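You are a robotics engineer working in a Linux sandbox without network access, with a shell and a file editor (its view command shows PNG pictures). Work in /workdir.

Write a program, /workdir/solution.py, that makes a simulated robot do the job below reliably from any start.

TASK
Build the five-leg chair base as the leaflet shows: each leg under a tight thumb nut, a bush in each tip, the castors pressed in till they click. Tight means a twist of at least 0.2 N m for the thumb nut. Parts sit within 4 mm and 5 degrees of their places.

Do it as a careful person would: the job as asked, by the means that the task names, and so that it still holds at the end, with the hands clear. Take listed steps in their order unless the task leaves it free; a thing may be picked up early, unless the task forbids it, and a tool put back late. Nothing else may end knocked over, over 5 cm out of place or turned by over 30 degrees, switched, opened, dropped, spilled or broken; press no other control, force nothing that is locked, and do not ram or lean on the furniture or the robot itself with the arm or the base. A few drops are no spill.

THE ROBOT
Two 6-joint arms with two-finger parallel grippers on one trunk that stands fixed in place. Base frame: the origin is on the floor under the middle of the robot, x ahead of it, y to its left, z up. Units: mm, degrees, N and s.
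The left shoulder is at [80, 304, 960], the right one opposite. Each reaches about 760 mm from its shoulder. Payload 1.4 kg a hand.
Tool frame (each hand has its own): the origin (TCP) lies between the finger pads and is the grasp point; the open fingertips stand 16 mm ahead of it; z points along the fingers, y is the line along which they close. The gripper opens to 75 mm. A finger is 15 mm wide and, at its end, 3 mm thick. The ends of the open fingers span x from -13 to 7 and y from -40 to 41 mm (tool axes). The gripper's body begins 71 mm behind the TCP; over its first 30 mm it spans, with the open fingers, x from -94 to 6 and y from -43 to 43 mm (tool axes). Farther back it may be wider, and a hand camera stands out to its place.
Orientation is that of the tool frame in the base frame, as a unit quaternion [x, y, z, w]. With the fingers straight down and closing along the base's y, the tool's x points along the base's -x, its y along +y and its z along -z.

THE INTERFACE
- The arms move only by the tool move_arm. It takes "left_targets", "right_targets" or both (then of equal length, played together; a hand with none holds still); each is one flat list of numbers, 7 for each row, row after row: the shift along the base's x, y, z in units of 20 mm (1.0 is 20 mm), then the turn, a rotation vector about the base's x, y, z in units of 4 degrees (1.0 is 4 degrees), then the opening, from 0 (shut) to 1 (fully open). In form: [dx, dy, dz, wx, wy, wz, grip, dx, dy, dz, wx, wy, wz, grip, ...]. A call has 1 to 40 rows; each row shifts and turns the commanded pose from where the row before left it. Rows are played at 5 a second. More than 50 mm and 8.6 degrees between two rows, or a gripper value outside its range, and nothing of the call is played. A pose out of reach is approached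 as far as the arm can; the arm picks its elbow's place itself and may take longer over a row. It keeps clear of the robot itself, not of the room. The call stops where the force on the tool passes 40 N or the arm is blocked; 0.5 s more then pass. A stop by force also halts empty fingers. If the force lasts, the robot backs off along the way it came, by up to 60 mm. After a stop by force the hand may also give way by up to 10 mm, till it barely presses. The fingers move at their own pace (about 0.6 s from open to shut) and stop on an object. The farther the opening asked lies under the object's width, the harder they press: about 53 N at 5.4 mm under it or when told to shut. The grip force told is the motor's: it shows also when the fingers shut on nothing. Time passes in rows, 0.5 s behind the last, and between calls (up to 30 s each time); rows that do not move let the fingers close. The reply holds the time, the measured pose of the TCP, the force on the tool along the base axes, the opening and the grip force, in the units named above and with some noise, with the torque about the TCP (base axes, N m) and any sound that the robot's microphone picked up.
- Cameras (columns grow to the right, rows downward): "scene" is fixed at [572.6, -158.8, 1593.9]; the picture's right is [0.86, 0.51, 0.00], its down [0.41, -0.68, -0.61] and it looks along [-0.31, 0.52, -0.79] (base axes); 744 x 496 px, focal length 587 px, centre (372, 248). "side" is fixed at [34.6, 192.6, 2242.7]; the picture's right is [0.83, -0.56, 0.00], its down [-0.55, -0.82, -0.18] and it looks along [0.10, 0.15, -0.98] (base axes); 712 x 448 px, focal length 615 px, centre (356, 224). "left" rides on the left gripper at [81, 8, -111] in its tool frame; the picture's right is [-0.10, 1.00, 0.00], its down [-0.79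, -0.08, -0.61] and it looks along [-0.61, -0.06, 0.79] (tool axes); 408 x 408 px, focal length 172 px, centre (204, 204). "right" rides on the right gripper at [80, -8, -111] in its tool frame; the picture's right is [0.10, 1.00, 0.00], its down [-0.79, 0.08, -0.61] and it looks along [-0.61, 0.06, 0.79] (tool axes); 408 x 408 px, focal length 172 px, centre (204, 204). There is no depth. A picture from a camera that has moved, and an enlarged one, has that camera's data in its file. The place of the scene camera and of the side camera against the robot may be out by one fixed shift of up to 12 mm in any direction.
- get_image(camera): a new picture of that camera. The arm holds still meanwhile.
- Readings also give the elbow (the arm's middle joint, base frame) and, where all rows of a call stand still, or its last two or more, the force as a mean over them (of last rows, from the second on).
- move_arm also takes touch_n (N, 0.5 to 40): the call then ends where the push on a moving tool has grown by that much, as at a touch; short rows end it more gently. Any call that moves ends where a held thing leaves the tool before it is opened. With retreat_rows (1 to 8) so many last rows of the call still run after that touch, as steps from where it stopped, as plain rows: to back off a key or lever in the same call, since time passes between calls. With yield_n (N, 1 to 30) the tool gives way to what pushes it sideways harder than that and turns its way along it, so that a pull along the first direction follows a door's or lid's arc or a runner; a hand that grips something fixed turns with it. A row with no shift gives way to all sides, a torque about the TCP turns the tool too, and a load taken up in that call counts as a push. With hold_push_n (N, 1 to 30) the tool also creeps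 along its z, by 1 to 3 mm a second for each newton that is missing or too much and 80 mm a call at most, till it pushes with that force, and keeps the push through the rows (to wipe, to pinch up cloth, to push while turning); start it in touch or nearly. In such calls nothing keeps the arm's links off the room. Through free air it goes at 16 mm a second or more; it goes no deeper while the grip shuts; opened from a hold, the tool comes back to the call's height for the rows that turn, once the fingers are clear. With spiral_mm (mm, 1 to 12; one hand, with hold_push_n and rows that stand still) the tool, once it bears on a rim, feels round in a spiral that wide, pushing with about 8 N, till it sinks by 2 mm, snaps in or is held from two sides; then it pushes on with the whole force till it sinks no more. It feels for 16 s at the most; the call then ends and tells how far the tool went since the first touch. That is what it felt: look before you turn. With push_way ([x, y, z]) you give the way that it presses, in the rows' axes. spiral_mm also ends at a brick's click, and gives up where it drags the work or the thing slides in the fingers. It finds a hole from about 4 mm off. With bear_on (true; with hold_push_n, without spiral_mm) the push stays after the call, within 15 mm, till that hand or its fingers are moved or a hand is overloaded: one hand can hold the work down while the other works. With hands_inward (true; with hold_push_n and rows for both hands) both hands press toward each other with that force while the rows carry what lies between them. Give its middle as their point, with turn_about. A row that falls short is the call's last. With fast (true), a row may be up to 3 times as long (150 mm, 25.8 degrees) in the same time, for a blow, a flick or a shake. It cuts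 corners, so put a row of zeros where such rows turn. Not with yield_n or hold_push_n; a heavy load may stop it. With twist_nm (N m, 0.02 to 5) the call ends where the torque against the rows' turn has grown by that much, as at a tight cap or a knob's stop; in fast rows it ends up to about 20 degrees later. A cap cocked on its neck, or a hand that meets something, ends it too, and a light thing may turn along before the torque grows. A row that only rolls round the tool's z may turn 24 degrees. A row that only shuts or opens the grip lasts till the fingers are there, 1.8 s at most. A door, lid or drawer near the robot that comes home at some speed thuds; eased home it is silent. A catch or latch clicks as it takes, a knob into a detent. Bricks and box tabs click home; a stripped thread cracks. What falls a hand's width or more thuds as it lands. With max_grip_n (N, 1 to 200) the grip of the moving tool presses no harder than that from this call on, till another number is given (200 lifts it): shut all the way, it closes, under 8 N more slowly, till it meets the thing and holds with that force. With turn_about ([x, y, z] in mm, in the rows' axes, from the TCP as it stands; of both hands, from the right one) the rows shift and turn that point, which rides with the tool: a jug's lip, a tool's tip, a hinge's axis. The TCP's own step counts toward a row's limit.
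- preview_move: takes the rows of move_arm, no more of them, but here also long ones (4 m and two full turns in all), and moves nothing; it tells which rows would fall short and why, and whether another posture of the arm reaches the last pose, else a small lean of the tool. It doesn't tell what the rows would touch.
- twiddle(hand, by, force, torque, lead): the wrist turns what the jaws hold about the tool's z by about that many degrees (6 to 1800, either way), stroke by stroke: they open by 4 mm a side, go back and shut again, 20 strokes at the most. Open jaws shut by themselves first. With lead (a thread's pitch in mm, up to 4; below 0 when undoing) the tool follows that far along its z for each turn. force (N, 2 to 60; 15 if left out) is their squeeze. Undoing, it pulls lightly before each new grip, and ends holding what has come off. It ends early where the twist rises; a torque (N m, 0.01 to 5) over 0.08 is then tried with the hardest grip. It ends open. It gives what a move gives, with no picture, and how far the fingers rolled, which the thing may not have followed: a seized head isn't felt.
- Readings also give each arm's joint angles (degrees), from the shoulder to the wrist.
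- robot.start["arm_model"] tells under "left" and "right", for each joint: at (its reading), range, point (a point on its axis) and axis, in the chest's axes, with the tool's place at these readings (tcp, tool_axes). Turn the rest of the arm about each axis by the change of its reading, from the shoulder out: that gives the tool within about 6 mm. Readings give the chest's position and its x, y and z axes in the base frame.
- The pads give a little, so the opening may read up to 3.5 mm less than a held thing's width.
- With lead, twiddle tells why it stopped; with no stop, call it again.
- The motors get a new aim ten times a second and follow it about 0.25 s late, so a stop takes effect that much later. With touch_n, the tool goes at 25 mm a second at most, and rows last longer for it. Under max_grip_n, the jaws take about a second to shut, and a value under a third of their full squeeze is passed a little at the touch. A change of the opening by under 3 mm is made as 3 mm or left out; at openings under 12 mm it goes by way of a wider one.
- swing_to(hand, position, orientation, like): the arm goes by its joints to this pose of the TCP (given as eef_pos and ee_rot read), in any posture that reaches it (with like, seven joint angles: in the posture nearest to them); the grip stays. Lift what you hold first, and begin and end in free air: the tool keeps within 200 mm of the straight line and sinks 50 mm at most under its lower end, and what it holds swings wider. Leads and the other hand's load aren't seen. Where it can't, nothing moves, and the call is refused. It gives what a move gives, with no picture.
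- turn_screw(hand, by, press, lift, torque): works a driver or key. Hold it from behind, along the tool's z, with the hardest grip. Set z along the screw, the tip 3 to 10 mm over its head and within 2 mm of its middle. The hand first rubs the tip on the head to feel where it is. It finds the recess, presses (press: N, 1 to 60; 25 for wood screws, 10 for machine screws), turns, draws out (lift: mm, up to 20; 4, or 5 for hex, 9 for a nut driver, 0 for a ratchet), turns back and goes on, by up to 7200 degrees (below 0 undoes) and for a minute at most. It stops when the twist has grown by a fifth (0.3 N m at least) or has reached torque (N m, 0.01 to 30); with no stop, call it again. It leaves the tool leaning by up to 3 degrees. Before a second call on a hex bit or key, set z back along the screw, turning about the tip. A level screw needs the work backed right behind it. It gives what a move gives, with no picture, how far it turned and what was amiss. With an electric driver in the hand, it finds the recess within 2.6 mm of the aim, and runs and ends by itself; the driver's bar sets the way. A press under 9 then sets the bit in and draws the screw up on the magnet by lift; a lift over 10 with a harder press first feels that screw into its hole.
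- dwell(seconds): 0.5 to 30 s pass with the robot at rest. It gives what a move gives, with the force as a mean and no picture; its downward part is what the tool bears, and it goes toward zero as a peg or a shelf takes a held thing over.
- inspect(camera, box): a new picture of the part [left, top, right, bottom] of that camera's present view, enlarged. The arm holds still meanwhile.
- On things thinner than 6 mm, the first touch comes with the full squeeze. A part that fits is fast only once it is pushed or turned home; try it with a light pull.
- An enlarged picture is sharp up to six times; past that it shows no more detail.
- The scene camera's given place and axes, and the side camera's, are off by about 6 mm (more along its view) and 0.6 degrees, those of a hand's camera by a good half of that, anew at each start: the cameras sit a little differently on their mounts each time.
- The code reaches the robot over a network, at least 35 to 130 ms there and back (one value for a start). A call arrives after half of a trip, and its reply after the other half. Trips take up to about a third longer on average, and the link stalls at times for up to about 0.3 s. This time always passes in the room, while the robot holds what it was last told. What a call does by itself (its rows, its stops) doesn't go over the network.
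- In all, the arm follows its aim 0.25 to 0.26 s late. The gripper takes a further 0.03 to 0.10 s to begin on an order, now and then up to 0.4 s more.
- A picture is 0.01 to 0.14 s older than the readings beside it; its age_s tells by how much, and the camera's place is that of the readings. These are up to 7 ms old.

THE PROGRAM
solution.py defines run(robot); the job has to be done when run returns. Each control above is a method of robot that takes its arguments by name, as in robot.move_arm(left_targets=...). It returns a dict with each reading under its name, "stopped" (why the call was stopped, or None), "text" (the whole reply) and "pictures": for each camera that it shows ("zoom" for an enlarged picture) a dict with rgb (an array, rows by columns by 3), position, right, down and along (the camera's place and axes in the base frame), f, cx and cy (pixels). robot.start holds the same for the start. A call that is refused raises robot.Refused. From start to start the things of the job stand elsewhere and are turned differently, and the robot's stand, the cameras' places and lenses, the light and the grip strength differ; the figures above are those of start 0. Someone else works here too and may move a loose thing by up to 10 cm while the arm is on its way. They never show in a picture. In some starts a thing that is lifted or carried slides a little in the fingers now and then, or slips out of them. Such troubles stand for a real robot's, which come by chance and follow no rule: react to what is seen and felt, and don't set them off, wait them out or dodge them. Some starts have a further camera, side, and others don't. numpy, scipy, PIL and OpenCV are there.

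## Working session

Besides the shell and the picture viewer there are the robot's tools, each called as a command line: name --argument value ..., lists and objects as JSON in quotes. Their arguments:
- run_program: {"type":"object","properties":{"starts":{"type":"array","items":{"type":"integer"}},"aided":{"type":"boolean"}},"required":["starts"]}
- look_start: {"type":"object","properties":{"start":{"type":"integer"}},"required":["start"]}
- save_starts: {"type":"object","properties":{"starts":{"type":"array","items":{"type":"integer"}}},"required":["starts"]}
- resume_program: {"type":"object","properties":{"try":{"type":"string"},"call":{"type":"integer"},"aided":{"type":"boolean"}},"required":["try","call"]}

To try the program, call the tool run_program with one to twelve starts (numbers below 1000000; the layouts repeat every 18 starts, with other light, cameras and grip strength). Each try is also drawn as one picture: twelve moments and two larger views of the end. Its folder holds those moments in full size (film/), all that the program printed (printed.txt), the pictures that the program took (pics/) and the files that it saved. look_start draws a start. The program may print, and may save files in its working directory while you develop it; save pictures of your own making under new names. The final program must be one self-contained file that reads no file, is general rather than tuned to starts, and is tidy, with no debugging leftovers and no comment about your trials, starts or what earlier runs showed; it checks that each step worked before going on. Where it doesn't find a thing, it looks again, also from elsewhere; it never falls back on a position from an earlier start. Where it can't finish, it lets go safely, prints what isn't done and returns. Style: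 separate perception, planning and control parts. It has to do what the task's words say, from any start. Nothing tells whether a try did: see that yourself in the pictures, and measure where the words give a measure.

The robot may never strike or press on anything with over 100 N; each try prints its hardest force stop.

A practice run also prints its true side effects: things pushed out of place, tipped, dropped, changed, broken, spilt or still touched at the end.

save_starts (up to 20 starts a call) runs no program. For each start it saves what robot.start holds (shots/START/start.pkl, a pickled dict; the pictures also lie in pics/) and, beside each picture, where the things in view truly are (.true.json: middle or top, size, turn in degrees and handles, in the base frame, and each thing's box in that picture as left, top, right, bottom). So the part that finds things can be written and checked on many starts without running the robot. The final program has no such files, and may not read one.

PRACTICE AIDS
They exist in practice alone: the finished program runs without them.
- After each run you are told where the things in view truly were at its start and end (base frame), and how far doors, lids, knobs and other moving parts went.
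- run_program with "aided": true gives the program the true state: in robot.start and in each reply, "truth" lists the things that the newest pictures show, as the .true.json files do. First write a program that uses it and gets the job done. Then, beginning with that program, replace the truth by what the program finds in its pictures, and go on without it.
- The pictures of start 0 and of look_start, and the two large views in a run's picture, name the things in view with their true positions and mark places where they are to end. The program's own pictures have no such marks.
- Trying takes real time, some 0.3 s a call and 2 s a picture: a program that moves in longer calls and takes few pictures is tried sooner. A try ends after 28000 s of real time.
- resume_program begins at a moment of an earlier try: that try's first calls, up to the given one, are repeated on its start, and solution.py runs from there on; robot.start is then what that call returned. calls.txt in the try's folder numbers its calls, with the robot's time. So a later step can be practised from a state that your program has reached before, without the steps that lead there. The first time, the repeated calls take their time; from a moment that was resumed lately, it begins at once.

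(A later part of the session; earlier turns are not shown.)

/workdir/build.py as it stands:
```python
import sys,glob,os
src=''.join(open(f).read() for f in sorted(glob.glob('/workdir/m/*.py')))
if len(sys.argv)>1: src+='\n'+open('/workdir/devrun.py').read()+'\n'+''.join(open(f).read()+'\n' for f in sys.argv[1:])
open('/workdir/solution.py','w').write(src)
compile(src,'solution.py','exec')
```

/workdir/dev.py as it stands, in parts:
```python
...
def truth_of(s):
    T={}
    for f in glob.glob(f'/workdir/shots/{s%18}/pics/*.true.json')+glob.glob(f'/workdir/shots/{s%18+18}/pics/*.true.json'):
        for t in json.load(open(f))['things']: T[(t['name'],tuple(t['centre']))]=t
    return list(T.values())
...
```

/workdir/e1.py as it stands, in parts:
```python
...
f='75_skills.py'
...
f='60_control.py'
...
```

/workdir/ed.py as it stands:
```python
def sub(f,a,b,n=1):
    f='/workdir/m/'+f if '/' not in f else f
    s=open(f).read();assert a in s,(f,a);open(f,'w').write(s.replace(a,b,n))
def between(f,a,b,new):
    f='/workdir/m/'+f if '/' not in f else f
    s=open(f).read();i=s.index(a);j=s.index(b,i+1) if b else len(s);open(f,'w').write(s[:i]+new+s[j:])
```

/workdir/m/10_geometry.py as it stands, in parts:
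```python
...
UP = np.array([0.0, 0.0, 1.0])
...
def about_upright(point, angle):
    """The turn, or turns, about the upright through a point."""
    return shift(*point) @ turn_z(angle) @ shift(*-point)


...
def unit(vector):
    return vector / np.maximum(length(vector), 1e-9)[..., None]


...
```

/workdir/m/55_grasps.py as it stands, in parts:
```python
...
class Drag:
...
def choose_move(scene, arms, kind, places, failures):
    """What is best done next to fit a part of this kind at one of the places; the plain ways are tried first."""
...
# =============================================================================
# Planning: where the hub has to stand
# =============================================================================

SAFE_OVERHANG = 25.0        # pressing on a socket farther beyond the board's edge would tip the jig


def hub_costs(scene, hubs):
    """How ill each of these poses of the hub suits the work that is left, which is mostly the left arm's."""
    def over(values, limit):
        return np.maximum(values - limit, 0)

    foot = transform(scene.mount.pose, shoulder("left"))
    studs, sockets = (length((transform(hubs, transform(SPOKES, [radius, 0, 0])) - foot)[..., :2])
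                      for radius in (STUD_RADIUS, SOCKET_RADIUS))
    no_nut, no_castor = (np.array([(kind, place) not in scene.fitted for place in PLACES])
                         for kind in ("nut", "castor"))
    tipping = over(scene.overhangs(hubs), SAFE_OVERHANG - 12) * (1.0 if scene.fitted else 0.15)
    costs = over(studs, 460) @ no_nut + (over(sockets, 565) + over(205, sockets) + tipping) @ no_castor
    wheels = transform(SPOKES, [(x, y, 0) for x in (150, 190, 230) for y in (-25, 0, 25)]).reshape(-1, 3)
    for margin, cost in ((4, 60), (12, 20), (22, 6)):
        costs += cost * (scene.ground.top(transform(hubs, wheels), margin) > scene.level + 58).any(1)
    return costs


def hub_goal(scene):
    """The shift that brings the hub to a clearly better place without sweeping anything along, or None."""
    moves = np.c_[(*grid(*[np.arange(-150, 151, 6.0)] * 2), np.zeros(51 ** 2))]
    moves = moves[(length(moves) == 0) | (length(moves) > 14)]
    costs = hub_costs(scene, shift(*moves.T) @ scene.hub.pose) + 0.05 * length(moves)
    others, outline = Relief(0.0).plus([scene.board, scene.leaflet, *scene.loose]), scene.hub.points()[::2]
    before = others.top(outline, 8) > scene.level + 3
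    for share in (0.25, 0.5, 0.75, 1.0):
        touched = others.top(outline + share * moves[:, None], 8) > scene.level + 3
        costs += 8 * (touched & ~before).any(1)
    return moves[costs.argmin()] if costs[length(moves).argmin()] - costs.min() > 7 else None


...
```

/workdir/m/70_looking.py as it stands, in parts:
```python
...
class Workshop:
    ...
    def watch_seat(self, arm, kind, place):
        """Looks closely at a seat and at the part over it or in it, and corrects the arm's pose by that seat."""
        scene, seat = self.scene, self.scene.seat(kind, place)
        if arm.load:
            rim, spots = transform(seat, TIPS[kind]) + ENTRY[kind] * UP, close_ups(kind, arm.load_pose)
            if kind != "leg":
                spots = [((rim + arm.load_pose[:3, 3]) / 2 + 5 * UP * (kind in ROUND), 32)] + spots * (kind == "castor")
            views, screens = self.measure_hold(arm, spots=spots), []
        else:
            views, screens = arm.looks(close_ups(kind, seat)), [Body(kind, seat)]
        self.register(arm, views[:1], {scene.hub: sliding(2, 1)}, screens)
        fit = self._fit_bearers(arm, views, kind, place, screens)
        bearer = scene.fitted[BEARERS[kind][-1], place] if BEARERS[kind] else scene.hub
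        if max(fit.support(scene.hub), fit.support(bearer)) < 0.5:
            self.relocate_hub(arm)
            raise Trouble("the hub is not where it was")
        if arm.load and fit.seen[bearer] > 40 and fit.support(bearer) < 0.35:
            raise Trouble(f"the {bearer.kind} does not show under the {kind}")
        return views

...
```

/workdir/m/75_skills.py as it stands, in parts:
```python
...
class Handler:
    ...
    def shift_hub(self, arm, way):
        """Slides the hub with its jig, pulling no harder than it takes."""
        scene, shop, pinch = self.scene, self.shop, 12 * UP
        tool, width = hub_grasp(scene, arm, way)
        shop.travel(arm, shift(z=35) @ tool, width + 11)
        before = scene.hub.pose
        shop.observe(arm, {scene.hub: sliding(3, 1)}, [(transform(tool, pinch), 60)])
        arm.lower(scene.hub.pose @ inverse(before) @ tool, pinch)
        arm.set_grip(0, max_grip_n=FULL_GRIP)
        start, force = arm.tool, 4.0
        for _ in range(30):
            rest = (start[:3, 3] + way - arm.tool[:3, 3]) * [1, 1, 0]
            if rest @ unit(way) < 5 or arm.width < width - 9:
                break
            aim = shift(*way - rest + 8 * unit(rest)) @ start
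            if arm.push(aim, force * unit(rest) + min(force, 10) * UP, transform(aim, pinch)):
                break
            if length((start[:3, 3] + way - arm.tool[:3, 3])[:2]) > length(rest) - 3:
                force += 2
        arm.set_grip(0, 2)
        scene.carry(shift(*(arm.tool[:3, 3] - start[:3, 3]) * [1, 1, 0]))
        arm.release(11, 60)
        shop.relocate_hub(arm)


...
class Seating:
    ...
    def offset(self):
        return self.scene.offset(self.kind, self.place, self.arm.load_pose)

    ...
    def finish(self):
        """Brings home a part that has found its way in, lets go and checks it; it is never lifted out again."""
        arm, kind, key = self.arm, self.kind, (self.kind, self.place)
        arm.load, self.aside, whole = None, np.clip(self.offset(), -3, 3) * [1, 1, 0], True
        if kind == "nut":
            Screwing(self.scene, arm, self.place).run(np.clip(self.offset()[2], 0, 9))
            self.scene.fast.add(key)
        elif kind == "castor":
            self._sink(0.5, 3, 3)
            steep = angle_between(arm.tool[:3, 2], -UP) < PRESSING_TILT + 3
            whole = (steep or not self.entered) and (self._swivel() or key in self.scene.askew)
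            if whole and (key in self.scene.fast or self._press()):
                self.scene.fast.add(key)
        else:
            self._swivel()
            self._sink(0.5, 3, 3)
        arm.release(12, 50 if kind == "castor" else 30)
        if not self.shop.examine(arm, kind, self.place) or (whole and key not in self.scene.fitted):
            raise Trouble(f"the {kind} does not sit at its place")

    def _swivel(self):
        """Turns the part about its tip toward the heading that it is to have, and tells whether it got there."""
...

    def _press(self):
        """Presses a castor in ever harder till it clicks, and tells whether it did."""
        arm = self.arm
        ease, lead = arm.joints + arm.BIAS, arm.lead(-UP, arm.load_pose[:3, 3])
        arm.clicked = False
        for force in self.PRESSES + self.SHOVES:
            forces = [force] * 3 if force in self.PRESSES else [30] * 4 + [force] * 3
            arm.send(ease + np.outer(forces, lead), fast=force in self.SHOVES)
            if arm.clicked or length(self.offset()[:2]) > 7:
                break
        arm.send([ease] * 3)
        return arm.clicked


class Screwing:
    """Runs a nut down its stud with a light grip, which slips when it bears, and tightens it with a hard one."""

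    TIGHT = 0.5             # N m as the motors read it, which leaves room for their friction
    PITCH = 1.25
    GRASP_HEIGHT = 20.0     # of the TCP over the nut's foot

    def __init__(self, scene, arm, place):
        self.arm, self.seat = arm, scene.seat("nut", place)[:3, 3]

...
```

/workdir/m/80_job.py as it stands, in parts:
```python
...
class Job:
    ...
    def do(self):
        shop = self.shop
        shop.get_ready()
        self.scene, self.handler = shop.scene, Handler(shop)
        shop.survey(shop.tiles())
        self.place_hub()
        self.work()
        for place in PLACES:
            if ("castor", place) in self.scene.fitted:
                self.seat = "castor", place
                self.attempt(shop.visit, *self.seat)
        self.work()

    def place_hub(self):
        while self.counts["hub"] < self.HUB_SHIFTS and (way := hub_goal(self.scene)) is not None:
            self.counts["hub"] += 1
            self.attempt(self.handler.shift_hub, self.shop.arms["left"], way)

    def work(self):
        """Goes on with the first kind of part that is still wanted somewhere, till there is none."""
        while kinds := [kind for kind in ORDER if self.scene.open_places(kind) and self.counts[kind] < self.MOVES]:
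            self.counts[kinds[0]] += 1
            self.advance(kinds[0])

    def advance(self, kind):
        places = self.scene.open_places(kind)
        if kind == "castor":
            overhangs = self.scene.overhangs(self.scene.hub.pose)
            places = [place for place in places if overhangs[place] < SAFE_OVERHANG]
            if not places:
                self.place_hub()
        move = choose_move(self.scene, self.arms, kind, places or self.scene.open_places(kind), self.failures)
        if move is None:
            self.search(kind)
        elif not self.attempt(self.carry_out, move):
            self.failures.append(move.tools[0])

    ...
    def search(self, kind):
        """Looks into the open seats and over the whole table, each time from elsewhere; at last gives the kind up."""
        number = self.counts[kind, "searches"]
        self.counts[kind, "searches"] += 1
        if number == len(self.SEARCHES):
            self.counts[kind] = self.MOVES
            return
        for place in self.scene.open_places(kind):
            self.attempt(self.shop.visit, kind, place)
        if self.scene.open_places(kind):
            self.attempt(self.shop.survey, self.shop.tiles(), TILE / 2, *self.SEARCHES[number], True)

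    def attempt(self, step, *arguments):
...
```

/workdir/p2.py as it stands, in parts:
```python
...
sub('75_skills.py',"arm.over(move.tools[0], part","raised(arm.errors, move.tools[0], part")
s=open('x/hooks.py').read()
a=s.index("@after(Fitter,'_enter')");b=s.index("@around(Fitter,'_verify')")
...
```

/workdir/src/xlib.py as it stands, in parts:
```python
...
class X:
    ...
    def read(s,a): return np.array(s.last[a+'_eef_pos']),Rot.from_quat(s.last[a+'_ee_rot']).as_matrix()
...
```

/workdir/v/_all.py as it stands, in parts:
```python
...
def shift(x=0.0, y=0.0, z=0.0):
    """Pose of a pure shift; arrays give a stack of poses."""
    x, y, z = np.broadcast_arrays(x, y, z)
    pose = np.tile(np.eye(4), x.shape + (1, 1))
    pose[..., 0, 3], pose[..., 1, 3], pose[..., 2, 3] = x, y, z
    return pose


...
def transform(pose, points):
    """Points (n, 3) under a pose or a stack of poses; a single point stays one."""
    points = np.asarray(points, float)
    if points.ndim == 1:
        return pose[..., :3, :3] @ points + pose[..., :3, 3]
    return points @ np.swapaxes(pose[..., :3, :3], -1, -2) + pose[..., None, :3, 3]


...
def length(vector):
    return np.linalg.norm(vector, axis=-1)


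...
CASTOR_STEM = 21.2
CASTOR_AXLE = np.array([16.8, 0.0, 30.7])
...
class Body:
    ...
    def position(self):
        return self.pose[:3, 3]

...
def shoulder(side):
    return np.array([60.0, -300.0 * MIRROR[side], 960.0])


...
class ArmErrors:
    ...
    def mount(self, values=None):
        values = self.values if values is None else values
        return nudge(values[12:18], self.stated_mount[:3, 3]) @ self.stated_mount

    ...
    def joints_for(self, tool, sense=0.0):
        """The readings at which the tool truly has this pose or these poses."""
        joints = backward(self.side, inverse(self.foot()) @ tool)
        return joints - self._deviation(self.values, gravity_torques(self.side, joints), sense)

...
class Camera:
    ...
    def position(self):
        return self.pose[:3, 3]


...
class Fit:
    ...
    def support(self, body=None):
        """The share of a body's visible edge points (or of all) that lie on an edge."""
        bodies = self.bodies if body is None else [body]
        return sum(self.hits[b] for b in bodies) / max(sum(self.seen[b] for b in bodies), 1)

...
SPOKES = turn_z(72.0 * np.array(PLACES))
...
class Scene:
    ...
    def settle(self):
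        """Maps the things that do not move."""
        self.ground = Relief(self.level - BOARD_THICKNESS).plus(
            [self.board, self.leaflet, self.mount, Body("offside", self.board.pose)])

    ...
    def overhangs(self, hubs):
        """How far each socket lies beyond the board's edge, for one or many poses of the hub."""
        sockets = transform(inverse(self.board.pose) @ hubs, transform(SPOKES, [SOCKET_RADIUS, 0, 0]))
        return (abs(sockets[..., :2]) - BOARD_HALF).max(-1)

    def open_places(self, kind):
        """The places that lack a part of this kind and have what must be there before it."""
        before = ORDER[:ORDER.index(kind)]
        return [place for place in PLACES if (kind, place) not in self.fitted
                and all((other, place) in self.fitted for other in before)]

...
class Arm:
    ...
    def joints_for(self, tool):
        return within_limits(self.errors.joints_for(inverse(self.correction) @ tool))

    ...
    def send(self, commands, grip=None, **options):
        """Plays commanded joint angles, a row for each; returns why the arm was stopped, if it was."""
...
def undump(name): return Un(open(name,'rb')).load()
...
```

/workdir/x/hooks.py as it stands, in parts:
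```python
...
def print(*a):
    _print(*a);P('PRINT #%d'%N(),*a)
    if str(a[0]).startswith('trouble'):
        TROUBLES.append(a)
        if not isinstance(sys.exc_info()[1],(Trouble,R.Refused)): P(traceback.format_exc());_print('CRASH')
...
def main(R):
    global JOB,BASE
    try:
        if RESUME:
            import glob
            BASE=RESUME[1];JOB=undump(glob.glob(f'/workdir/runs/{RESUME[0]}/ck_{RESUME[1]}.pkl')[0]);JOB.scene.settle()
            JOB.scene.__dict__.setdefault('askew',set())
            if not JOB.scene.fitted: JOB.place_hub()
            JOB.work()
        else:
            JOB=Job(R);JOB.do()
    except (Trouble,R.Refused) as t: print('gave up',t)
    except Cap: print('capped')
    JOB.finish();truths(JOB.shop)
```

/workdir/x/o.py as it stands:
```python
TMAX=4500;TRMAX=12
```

```bash
cd /workdir; cat > t48.py <<'E'
from dev import *
for s in range(18):
    T=truth_of(s)
    if s==0: print([(t['name'],t['centre'],t.get('size'),t.get('turn')) for t in T if 'leg' not in t['name'] and 'nut' not in t['name']][:14], T[0].keys())
E
python t48.py | cut -c1-1500; ls runs/*/ck_1[0-9][0-9].pkl | awk -F/ '{print $2}' | sort | uniq -c | tr '\n' ' '
```

```text
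[('base hub', [241.0, 523.0, 779.0], [394.0, 375.0, 60.0], None), ('castor bush', [343.0, 187.0, 760.0], [24.0, 23.0, 22.0], None), ('castor bush', [467.0, 316.0, 760.0], [24.0, 23.0, 22.0], None), ('castor bush', [441.0, 258.0, 760.0], [24.0, 23.0, 22.0], None), ('castor bush', [555.0, 477.0, 760.0], [24.0, 23.0, 22.0], None), ('castor bush', [462.0, 378.0, 760.0], [24.0, 23.0, 22.0], None), ('braked castor', [383.0, 83.0, 773.0], [45.0, 18.0, 71.0], None), ('braked castor', [457.0, 202.0, 788.0], [45.0, 18.0, 71.0], None)] dict_keys(['name', 'centre', 'size', 'yaw', 'tilt', 'foot_top_z', 'box'])
      1 028_start19       1 028_start20       1 028_start21       1 028_start22       1 028_start23       1 028_start24       1 028_start25       1 028_start26       1 029_start27       1 029_start28       1 029_start29       1 029_start30       1 029_start31       1 029_start32       1 029_start33       1 029_start34       1 029_start35       1 031_start2       1 031_start4       2 032_start2       2 032_start4       2 033_start0       3 033_start16       3 033_start17       4 033_start2       3 033_start4       4 033_start9       4 034_start36       3 034_start37       3 034_start39       5 034_start40       2 034_start42       4 034_start49       4 034_start51       3 034_start52       4 041_start41       4 041_start48       1 043_start41       3 044_start57       4 044_start59       4 044_start60       4 044_start61       4 044_start64       4 044_start68       4 050_start57 
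```

```bash
cd /workdir; python - <<'E'
from ed import *
sub('m/55_grasps.py','''SAFE_OVERHANG = 25.0        # pressing on a socket farther beyond the board's edge would tip the jig


''','')
sub('m/55_grasps.py','''    tipping = over(scene.overhangs(hubs), SAFE_OVERHANG - 12) * (1.0 if scene.fitted else 0.15)
''','''    tipping = 0.5 * over(scene.overhangs(hubs), 8)
''')
sub('m/55_grasps.py','''def hub_goal(scene):
    """The shift that brings the hub to a clearly better place without sweeping anything along, or None."""''','''def hub_goal(scene, gain):
    """The shift that brings the hub to a place better by that gain without sweeping anything along, or None."""''')
sub('m/55_grasps.py','costs.min() > 7 else None','costs.min() > gain else None')
sub('m/55_grasps.py','''# Planning: where the hub has to stand
# =============================================================================

''','''# Planning: where the hub has to stand
# =============================================================================

''')
sub('m/80_job.py','''        self.place_hub()
        self.work()
        for''','''        self.place_hub(7)
        self.work()
        for''')
sub('m/80_job.py','''    def place_hub(self):
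        while self.counts["hub"] < self.HUB_SHIFTS and (way := hub_goal(self.scene)) is not None:''','''    def place_hub(self, gain):
        while self.counts["hub"] < self.HUB_SHIFTS and (way := hub_goal(self.scene, gain)) is not None:''')
between('m/80_job.py','''        places = self.scene.open_places(kind)
        if kind == "castor":''','''        if move is None:''','''        move = choose_move(self.scene, self.arms, kind, self.scene.open_places(kind), self.failures)
''')
sub('m/80_job.py','''        for place in self.scene.open_places(kind):
            self.attempt(self.shop.visit, kind, place)
''','''        self.place_hub(30)
        for place in self.scene.open_places(kind):
            self.attempt(self.shop.visit, kind, place)
''')
sub('x/hooks.py','JOB.place_hub()','JOB.place_hub(7)')
E
sed -n '/def advance/,/def carry_out/p' m/80_job.py; cat ed.py
cat > t48.py <<'E'
from dev import *
for d in sorted(glob.glob('runs/0[2345]*_start*')):
    ks=sorted(int(f.split('ck_')[1][:-4]) for f in glob.glob(d+'/ck_*'))
    ks=[k for k in ks if 90<k<200]
    if not ks: continue
    try:
        J=undump(f'{d}/ck_{ks[0]}.pkl');S=J.scene;S.settle()
        if S.fitted: continue
        foot=transform(S.mount.pose,shoulder('left'));g=hub_goal(S,7);h=S.hub.pose if g is None else shift(*g)@S.hub.pose
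        r=length((transform(h,transform(SPOKES,[188,0,0]))-foot)[:,:2])
        print(d[5:],int(d.split('start')[1])%18,'hub',S.hub.position[:2].round(),'goal',g,'r %.0f..%.0f'%(r.min(),r.max()),'over %.0f'%S.overhangs(h).max(),'cost %.0f'%hub_costs(S,h[None])[0])
    except Exception as e: print(d,str(e)[:60])
E
timeout 500 python t48.py
```

```text
    def advance(self, kind):
        move = choose_move(self.scene, self.arms, kind, self.scene.open_places(kind), self.failures)
        if move is None:
            self.search(kind)
        elif not self.attempt(self.carry_out, move):
            self.failures.append(move.tools[0])

    def carry_out(self, move):
def sub(f,a,b,n=1):
    f='/workdir/m/'+f if '/' not in f else f
    s=open(f).read();assert a in s,(f,a);open(f,'w').write(s.replace(a,b,n))
def between(f,a,b,new):
    f='/workdir/m/'+f if '/' not in f else f
    s=open(f).read();i=s.index(a);j=s.index(b,i+1) if b else len(s);open(f,'w').write(s[:i]+new+s[j:])Traceback (most recent call last):
  File "/workdir/t48.py", line 3, in <module>
    ks=sorted(int(f.split('ck_')[1][:-4]) for f in glob.glob(d+'/ck_*'))
  File "/workdir/t48.py", line 3, in <genexpr>
    ks=sorted(int(f.split('ck_')[1][:-4]) for f in glob.glob(d+'/ck_*'))
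              ~~~^^^^^^^^^^^^^^^^^^^^^^^^
ValueError: invalid literal for int() with base 10: 'g'
```

```bash
cd /workdir; sed -i "s#glob.glob(d+'/ck_\*')#glob.glob(d+'/ck_[0-9]*')#" t48.py; timeout 550 python t48.py
```

```text
028_start18 0 hub [252. 541.] goal [-54. 108.   0.] r 209..551 over -2 cost 0
028_start19 1 hub [498. 213.] goal [-54.  84.   0.] r 211..565 over 24 cost 8
028_start20 2 hub [495. 194.] goal [-42.  78.   0.] r 210..565 over 12 cost 2
028_start21 3 hub [502. 188.] goal [-42.  84.   0.] r 211..565 over 12 cost 2
028_start22 4 hub [496. 209.] goal [-36.  78.   0.] r 209..564 over 6 cost 0
028_start23 5 hub [494. 205.] goal [-54.  90.   0.] r 212..564 over 24 cost 8
028_start24 6 hub [508. 239.] goal [-42.  48.   0.] r 214..565 over 12 cost 2
028_start25 7 hub [513. 248.] goal [-36.  24.   0.] r 209..564 over 7 cost 0
028_start26 8 hub [516. 204.] goal [-42.  96.   0.] r 213..564 over 12 cost 2
029_start27 9 hub [492. 203.] goal [-42.  84.   0.] r 210..565 over 11 cost 2
029_start28 10 hub [480. 242.] goal [-30.  18.   0.] r 208..564 over 0 cost 0
029_start29 11 hub [502. 215.] goal [-42.  90.   0.] r 212..565 over 12 cost 2
029_start30 12 hub [496. 213.] goal [-36.  48.   0.] r 208..565 over 6 cost 0
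029_start31 13 hub [500. 194.] goal [-60.  96.   0.] r 215..567 over 29 cost 12
029_start32 14 hub [503. 218.] goal [-36.  48.   0.] r 207..565 over 6 cost 0
029_start33 15 hub [510. 200.] goal [-66.  90.   0.] r 211..564 over 37 cost 14
029_start34 16 hub [564. 149.] goal [-102.  150.    0.] r 213..564 over 73 cost 32
029_start35 17 hub [401. 264.] goal [30.  0.  0.] r 211..548 over -10 cost 0
runs/031_start2 'Fitter'
runs/031_start4 'Fitter'
runs/032_start2 'Fitter'
runs/032_start4 'Fitter'
runs/033_start0 'Fitter'
runs/033_start16 'Fitter'
runs/033_start17 'Fitter'
runs/033_start2 'Fitter'
runs/033_start4 'Fitter'
runs/033_start9 'Fitter'
034_start36 0 hub [248. 539.] goal [-48. 108.   0.] r 209..553 over 1 cost 0
034_start37 1 hub [515. 215.] goal [-66.  36.   0.] r 208..566 over 36 cost 15
034_start39 3 hub [507. 193.] goal [-48.  54.   0.] r 208..565 over 18 cost 5
034_start40 4 hub [516. 203.] goal [-42.  48.   0.] r 207..565 over 12 cost 2
034_start42 6 hub [518. 253.] goal [-42.  42.   0.] r 213..565 over 12 cost 2
034_start49 13 hub [492. 191.] goal [-72.  60.   0.] r 208..565 over 42 cost 17
034_start51 15 hub [494. 193.] goal [-72.  66.   0.] r 209..565 over 42 cost 17
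034_start52 16 hub [554. 159.] goal [-126.   60.    0.] r 209..566 over 96 cost 45
041_start41 5 hub [507. 201.] goal [-60.  60.   0.] r 208..564 over 30 cost 11
041_start48 12 hub [473. 190.] goal [-42.  30.   0.] r 207..564 over 11 cost 2
044_start57 3 hub [507. 204.] goal [-48.  54.   0.] r 209..566 over 18 cost 6
044_start59 5 hub [501. 203.] goal [-60.  60.   0.] r 209..565 over 30 cost 11
044_start60 6 hub [514. 248.] goal [-42.  48.   0.] r 214..565 over 13 cost 2
044_start61 7 hub [485. 245.] goal [-36.  24.   0.] r 209..564 over 6 cost 0
044_start64 10 hub [510. 245.] goal [-30.  18.   0.] r 209..565 over 0 cost 0
044_start68 14 hub [503. 211.] goal [-36.  54.   0.] r 207..564 over 6 cost 0
050_start57 3 hub [507. 204.] goal [-48.  54.   0.] r 209..566 over 18 cost 6
```

```bash
cd /workdir; python - <<'E'
from ed import *
between('m/75_skills.py','''    def _press(self):''','''class Screwing:''','''    def _press(self):
        """Presses a castor in ever harder till it clicks, and tells whether it did.

        The fingers bear on the axle, beside the stem, which would jam under a push straight down. So the push is
        aimed from the axle at the stem's lower end, and the castor is wiggled about its stem meanwhile.
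        """
        arm, castor, start = self.arm, self.arm.load_pose, self.arm.tool
        axle, ease = transform(castor, CASTOR_AXLE), arm.joints + arm.BIAS
        lead = arm.lead(unit(transform(castor, -0.7 * CASTOR_STEM * UP) - axle), axle)
        wiggle = arm.joints_for(about_upright(castor[:3, 3], 1.0) @ start) - arm.joints_for(start)
        arm.clicked = False
        for force in self.PRESSES + self.SHOVES:
            shove = force in self.SHOVES
            forces = [30] * 4 + [force] * 3 if shove else [force] * 8
            turns = np.zeros(7) if shove else np.array([0, 0, 1, 1, -1, -1, 0, 0]) * force / 9
            arm.send(ease + np.outer(forces, lead) + np.outer(turns, wiggle), fast=shove)
            if arm.clicked or length(self.offset()) > 22:
                break
        arm.send([ease] * 3)
        return arm.clicked


''')
sub('m/75_skills.py','''                self.scene.fast.add(key)
        else:
            self._swivel()''','''                self.scene.fast.add(key)
                self._swivel()
        else:
            self._swivel()''')
sub('m/70_looking.py','fit.support(bearer) < 0.35','fit.support(bearer) < 0.28')
sub('m/75_skills.py','''            if rest @ unit(way) < 5 or arm.width < width - 9:''','''            if rest @ unit(way) < 5 or arm.width < width - 9 or force > 22:''')
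E
grep -n "def about_upright" -A8 m/10_geometry.py; sed -n '/^def run/,$p' devrun.py | head -60
```

```text
65:def about_upright(point, angle):
66-    """The turn, or turns, about the upright through a point."""
67-    return shift(*point) @ turn_z(angle) @ shift(*-point)
68-
69-
70-def difference(goal, pose):
71-    """Shift and rotation vector that lead from a pose to the goal."""
72-    rotation = Rotation.from_matrix(goal[..., :3, :3] @ np.swapaxes(pose[..., :3, :3], -1, -2))
73-    return np.concatenate([goal[..., :3, 3] - pose[..., :3, 3], rotation.as_rotvec(degrees=True)], -1)
def run(robot):
    global R
    R=Logged(robot)
    try: main(R)
    except Exception: P(traceback.format_exc());print(traceback.format_exc()[-400:])
    finally: pickle.dump(R.log,open('log.pkl','wb'));P('END t%.0f cpu%.0f'%(R.last['time_s'],time.process_time()))
```

```bash
cd /workdir; sed -n '/^class View/,/^class Fit/p' m/30_vision.py; cat m/35_search.py; ls runs/050_start57 | grep -v "^o[0-9]\|^ck" 
```

```text
class View:
    """One picture, with its brightness and warmth (red over blue) on a log scale."""

    def __init__(self, picture, camera):
        self.camera, self.rgb = camera, picture["rgb"]
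        self.focal, self.centre = picture["f"], np.array([picture["cx"], picture["cy"]])
        self.size = np.array(self.rgb.shape[1::-1])
        logs = np.log(self.rgb.astype(np.float32) + 20)
        channels = np.dstack([logs.mean(2), 1.2 * (logs[..., 0] - logs[..., 2])])
        self.channels = cv2.GaussianBlur(channels, (0, 0), 0.7)
        self.hidden = np.zeros(self.rgb.shape[:2], np.uint8)

    def local(self, points):
        return (points - self.camera.position) @ self.camera.pose[:3, :3]

    def project(self, points):
        """Pixel places of points; those behind the camera land far outside."""
        local = self.local(points)
        return self.centre + self.focal * local[..., :2] / np.maximum(local[..., 2:], 1e-3)

    def on_level(self, pixels, height):
        """The points at that height which show at these pixels."""
        flat = (np.asarray(pixels, float) - self.centre) / self.focal
        rays = np.concatenate([flat, np.ones_like(flat[..., :1])], -1) @ self.camera.pose[:3, :3].T
        drop = np.minimum(rays[..., 2:], -1e-3)
        return self.camera.position + rays * (height - self.camera.position[2]) / drop

    def scale(self, point):
        """Pixels to a millimetre at that point."""
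        return self.focal / max(self.local(point)[2], 20.0)

    def shows(self, pixels, border=0):
        inside = ((pixels >= border) & (pixels < self.size - border)).all(-1)
        cells = np.where(inside[..., None], pixels, 0).astype(int)
        return inside & (self.hidden[cells[..., 1], cells[..., 0]] == 0)

    def sample(self, image, pixels):
        """Values of an image of this view's size at pixel places (rows of places)."""
        places = np.clip(pixels - 0.5, -1e4, 1e4).astype(np.float32)
        return cv2.remap(image, places[..., 0], places[..., 1], cv2.INTER_LINEAR,
                         borderMode=cv2.BORDER_REPLICATE)

    def cover(self, mask, corners, margin):
        """Marks in a mask the convex hull of these points, widened by margin (mm)."""
        corners = corners[self.local(corners)[:, 2] > 15]
        if len(corners) >= 3:
            hull = cv2.convexHull(np.clip(self.project(corners), -3e4, 3e4).astype(np.int32))
            cv2.fillConvexPoly(mask, hull, 1)
            cv2.polylines(mask, [hull], True, 1, int(np.clip(2 * margin * self.scale(corners.mean(0)), 1, 200)))

    def hide(self, corners, margin):
        self.cover(self.hidden, corners, margin)

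    def without(self, body):
        """A copy of this view in which the body is hidden, so that its edges are not taken for another's."""
        view = copy.copy(self)
        view.hidden = self.hidden.copy()
        for solid in body.solids():
            view.hide(solid_corners(solid), 0.9)
        return view

    def slopes(self):
        return [cv2.Sobel(self.channels, cv2.CV_32F, dx, 1 - dx, scale=0.125) for dx in (1, 0)]

    def responses(self, tolerance):
        """For eight directions, how surely an edge of that direction lies within tolerance (pixels)."""
        slopes = self.slopes()
        across = [length(slopes[0] * np.cos(a) + slopes[1] * np.sin(a)).astype(np.float32)
                  for a in np.radians(22.5 * np.arange(8))]
        disc = cv2.getStructuringElement(cv2.MORPH_ELLIPSE, (tolerance | 1, tolerance | 1))
        layers = []
        for k in range(8):
            strength = np.clip((across[k] - 1.6 * across[k - 4] - 0.01) / 0.035, 0, 1) * (self.hidden == 0)
            strength = cv2.GaussianBlur(cv2.dilate(strength, disc), (0, 0), 0.4 * tolerance)
            layers.append(strength - 0.7 * cv2.blur(strength, (8 * tolerance + 9,) * 2))
        return np.array(layers, np.float16)

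    def agreement(self, points, tangents, tolerance):
        """How well edge points (any array of them) lie on edges; 0 where they do not show."""
        pixels, _, normals = edge_normals(self, points, tangents)
        shown = self.shows(pixels)
        cells = np.where(shown[..., None], pixels, 0).astype(int)
        directions = np.round(heading(normals) / 22.5).astype(int) % 8
        return self.responses(tolerance)[directions, cells[..., 1], cells[..., 0]].astype(np.float32) * shown


def solid_corners(solid):
    pose, half, is_round = solid
    angles = np.radians(np.arange(15, 360, 30) if is_round else np.arange(45, 360, 90))
    ring = np.c_[np.cos(angles), np.sin(angles)] * (1.03 if is_round else np.sqrt(2))
    return transform(pose, np.array([(x, y, z) for x, y in ring for z in (-1, 1)]) * half)


def crossing(solid, starts, ways):
    """At which multiples of their ways rays enter and leave a solid (enter >= leave: they miss it)."""
    pose, half, is_round = solid
    starts, ways = (starts - pose[:3, 3]) @ pose[:3, :3], ways @ pose[:3, :3]
    ways[abs(ways) < 1e-9] = 1e-9
    ends = np.stack([(-half - starts) / ways, (half - starts) / ways])
    enter, leave = ends.min(0).max(1), ends.max(0).min(1)
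    if is_round:
        a, b = (ways[:, :2] ** 2).sum(1), (starts[:, :2] * ways[:, :2]).sum(1)
        root = np.sqrt(np.maximum(b * b - a * ((starts[:, :2] ** 2).sum(1) - half[0] ** 2), 0))
        enter, leave = np.maximum(enter, (-b - root) / a), np.minimum(leave, (root - b) / a)
    return enter, leave


def inside(points, solids, margin=0.0):
    """Which of the points lie within margin of one of the solids."""
    result = np.zeros(points.shape[:-1], bool)
    for pose, half, is_round in solids:
        local = (points - pose[:3, 3]) @ pose[:3, :3]
        result |= (abs(local) < half + margin).all(-1) & (length(local[..., :2]) * is_round < half[0] + margin)
    return result


def blocked(points, eye, solids):
    """Which of the points lie behind or inside one of the solids, seen from eye."""
    result = np.zeros(len(points), bool)
    rays = eye - points
    sights = unit(rays)
    for pose, half, is_round in solids:
        offsets = pose[:3, 3] - points
        along = np.maximum((offsets * sights).sum(1), 0)
        near = np.flatnonzero(~result & ((offsets ** 2).sum(1) - along ** 2 < half @ half))
        if len(near):
            enter, leave = crossing((pose, half - 0.2, is_round), points[near], rays[near])
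            result[near] = (leave > np.maximum(enter, 0)) & (enter < 1)
    return result


CHAMFER_DEPTH = 2.0         # an edge sunk this little under a face still shows


def visible_edges(view, body, solids):
    """Edge points and tangents of a body, in its own frame, that show in a view."""
    points, tangents = body.shape.edges(transform(inverse(body.pose), view.camera.position))
    placed = transform(body.pose, points)
    keep = np.flatnonzero(view.shows(view.project(placed), 3))
    nearer = placed[keep] + CHAMFER_DEPTH * unit(view.camera.position - placed[keep])
    keep = keep[~blocked(nearer, view.camera.position, solids)]
    return points[keep], tangents[keep]


def edge_normals(view, points, tangents):
    pixels = view.project(points)
    along = unit(view.project(points + 0.1 * tangents) - pixels)
    return pixels, along, np.stack([-along[..., 1], along[..., 0]], -1)


def match_edges(view, points, tangents, reach):
    """For each model point the edge within reach (pixels) across it: place, normal, weight."""
    pixels, along, normals = edge_normals(view, points, tangents)
    steps = np.arange(-reach - 1, reach + 1.1, 0.5)
    lines = pixels[:, None] + steps[:, None] * normals[:, None]
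    profiles = sum(view.sample(view.channels, lines + aside * along[:, None]) for aside in (-1.5, 0, 1.5)) / 3
    slopes, steps = length(profiles[:, 2:] - profiles[:, :-2]), steps[2:-2]
    before, middle, after = slopes[:, :-2], slopes[:, 1:-1], slopes[:, 2:]
    merit = (middle >= before) * (middle >= after) * np.sqrt(middle) * np.exp(-1.4 * (steps / reach) ** 2)
    merit *= view.shows(lines[:, 2:-2])
    best = np.arange(len(points)), merit.argmax(1)
    bend = np.minimum(before[best] - 2 * middle[best] + after[best], -1e-9)
    offsets = steps[best[1]] + np.clip(0.25 * (before[best] - after[best]) / bend, -0.5, 0.5)
    weights = np.clip((middle[best] - 0.02) / 0.05, 0, 1) * (merit[best] > 0)
    return pixels + offsets[:, None] * normals, normals, weights


def loosely(shift_mm, turn_deg):
    return np.diag([shift_mm] * 3 + [turn_deg] * 3).astype(float)


def sliding(shift_mm, turn_deg):
    return np.diag([shift_mm, shift_mm, 0, 0, 0, turn_deg]).astype(float)


def hinged(frame, origin, spreads):
    """The freedom of a body with this origin to shift along and turn about the axes of a frame."""
    axes = frame[:3, :3]
    levers = np.radians(np.cross(axes.T, origin - frame[:3, 3])).T
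    return np.block([[axes, levers], [np.zeros((3, 3)), axes]]) * spreads


class Fit:


# =============================================================================
# Perception: finding the board, the hub and the leaflet
# =============================================================================

TABLE_LEVELS = np.arange(660.0, 841.0, 15.0)


def best_of(views, kind, poses, freedom, count=4, screens=()):
    """Rates rough poses of a big thing, fits the most likely ones and returns the best with its fit."""
    shape = SHAPES[kind]
    every = max(len(shape.points) // 130, 1)
    points, tangents = shape.points[::every], shape.tangents[::every]
    scores = np.concatenate([
        sum(view.agreement(transform(some, points), tangents @ np.swapaxes(some[:, :3, :3], 1, 2), 5).sum(1)
            for view in views)
        for some in np.array_split(poses, len(poses) // 2000 + 1)])
    results = []
    for _ in range(count):
        body = Body(kind, poses[scores.argmax()])
        outline = transform(body.pose, points[::20])
        scores[length(transform(poses, points[::20]) - outline).max(1) < 25] = -np.inf
        results.append((body, Fit(views, [body], {body: freedom}, (9, 7, 5, 4, 3, 2), screens)))
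    return max(results, key=lambda result: result[1].hits[result[0]])


def blue_spots(view):
    """Pixel places of small blue patches in warmer surroundings, the clearest first."""
    warmth = view.channels[..., 1]
    contrast = cv2.GaussianBlur(warmth, (0, 0), 12) - cv2.GaussianBlur(warmth, (0, 0), 2)
    peaks = (contrast == cv2.dilate(contrast, np.ones((15, 15)))) & (view.hidden == 0)
    rows, columns = np.nonzero(peaks)
    return np.c_[columns, rows][np.argsort(-contrast[peaks])[:14]] + 0.5


def find_hub(view, levels=TABLE_LEVELS):
    """The hub, by taking each blue spot for one of the pads of its jig."""
    pads = np.concatenate([view.on_level(blue_spots(view), level + CHANNEL_FLOOR) for level in levels])
    poses = shift(*pads.T)[:, None] @ turn_z(np.arange(0, 360, 2.0)) @ shift(-PAD_RADIUS, 0, -CHANNEL_FLOOR)
    return best_of([view], "hub", poses.reshape(-1, 4, 4), np.diag([15, 15, 15, 0, 0, 3.0]))


def find_board(view, hub):
    """The board on which the hub stands."""
    along, across, turn = grid(np.arange(-160, 161, 10.0), np.arange(-100, 101, 10.0), np.arange(0, 360, 1.5))
    poses = shift(*hub.position) @ turn_z(turn) @ shift(across, along)
    warmth = cv2.GaussianBlur(view.channels[..., 1], (0, 0), 2)
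    rim = np.array([(x, y, 0) for x in (-1, 0, 1) for y in (-1, -0.5, 0, 0.5, 1) if max(abs(x), abs(y)) == 1])
    contrast = 0.0
    for margin, sign in ((-15, 1), (15, -1)):
        pixels = view.project(transform(poses, rim * np.r_[BOARD_HALF + margin, 0]))
        cells = np.clip(pixels, 0, view.size - 1).astype(int)
        contrast = contrast + sign * warmth[cells[..., 1], cells[..., 0]]
    likely = poses[np.argsort(-np.clip(contrast, -0.5, 0.5).sum(1))[:6000]]
    return best_of([view], "board", likely, np.diag([15, 15, 3, 0, 0, 2.0]), 6, [hub])


def find_leaflet(views, board):
    """The leaflet behind the board; where it does not show, its place is taken to be the nearest."""
    x, y, turn = grid(np.arange(0, 121, 8.0), np.arange(-120, 121, 8.0), np.arange(-12, 12.1, 1.5))
    edge = board.pose @ shift(BOARD_HALF[0], 0, -BOARD_THICKNESS)
    leaflet, fit = best_of(views, "leaflet", edge @ shift(x, y) @ turn_z(turn), sliding(15, 3), 3)
    return leaflet if fit.support() > 0.3 else Body("leaflet", edge @ shift(35))
calls.txt
film.png
log.pkl
out.txt
printed.txt
solution.py
truth.pkl
```

```bash
cd /workdir; echo "TMAX=4300;TRMAX=15" > x/o.py; python build.py x/hooks.py x/o.py; python -c "
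import ast;ast.parse(open('solution.py').read())"; cp -r m m_051; cat > t50.py <<'E'
from dev import *
J=undump('runs/050_start57/ck_1378.pkl');S=J.scene;S.settle();arm=J.arms[0]
start=arm.tool;c=start@shift(-16,0,38)
print(arm.joints_for(about_upright(c[:3,3],1.0)@start)-arm.joints_for(start))
E
python t50.py; (nohup sh -c 'while true; do echo "$(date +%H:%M) $(free -m | sed -n 2p) $(ps -eo rss,comm | grep python | sort -n | tail -12 | awk "{printf \"%d \", \$1/1000}")"; sleep 30; done' > v/mem.log 2>&1 &)
```

```text
[-0.03  0.01 -0.01  0.    0.1   0.97]
```

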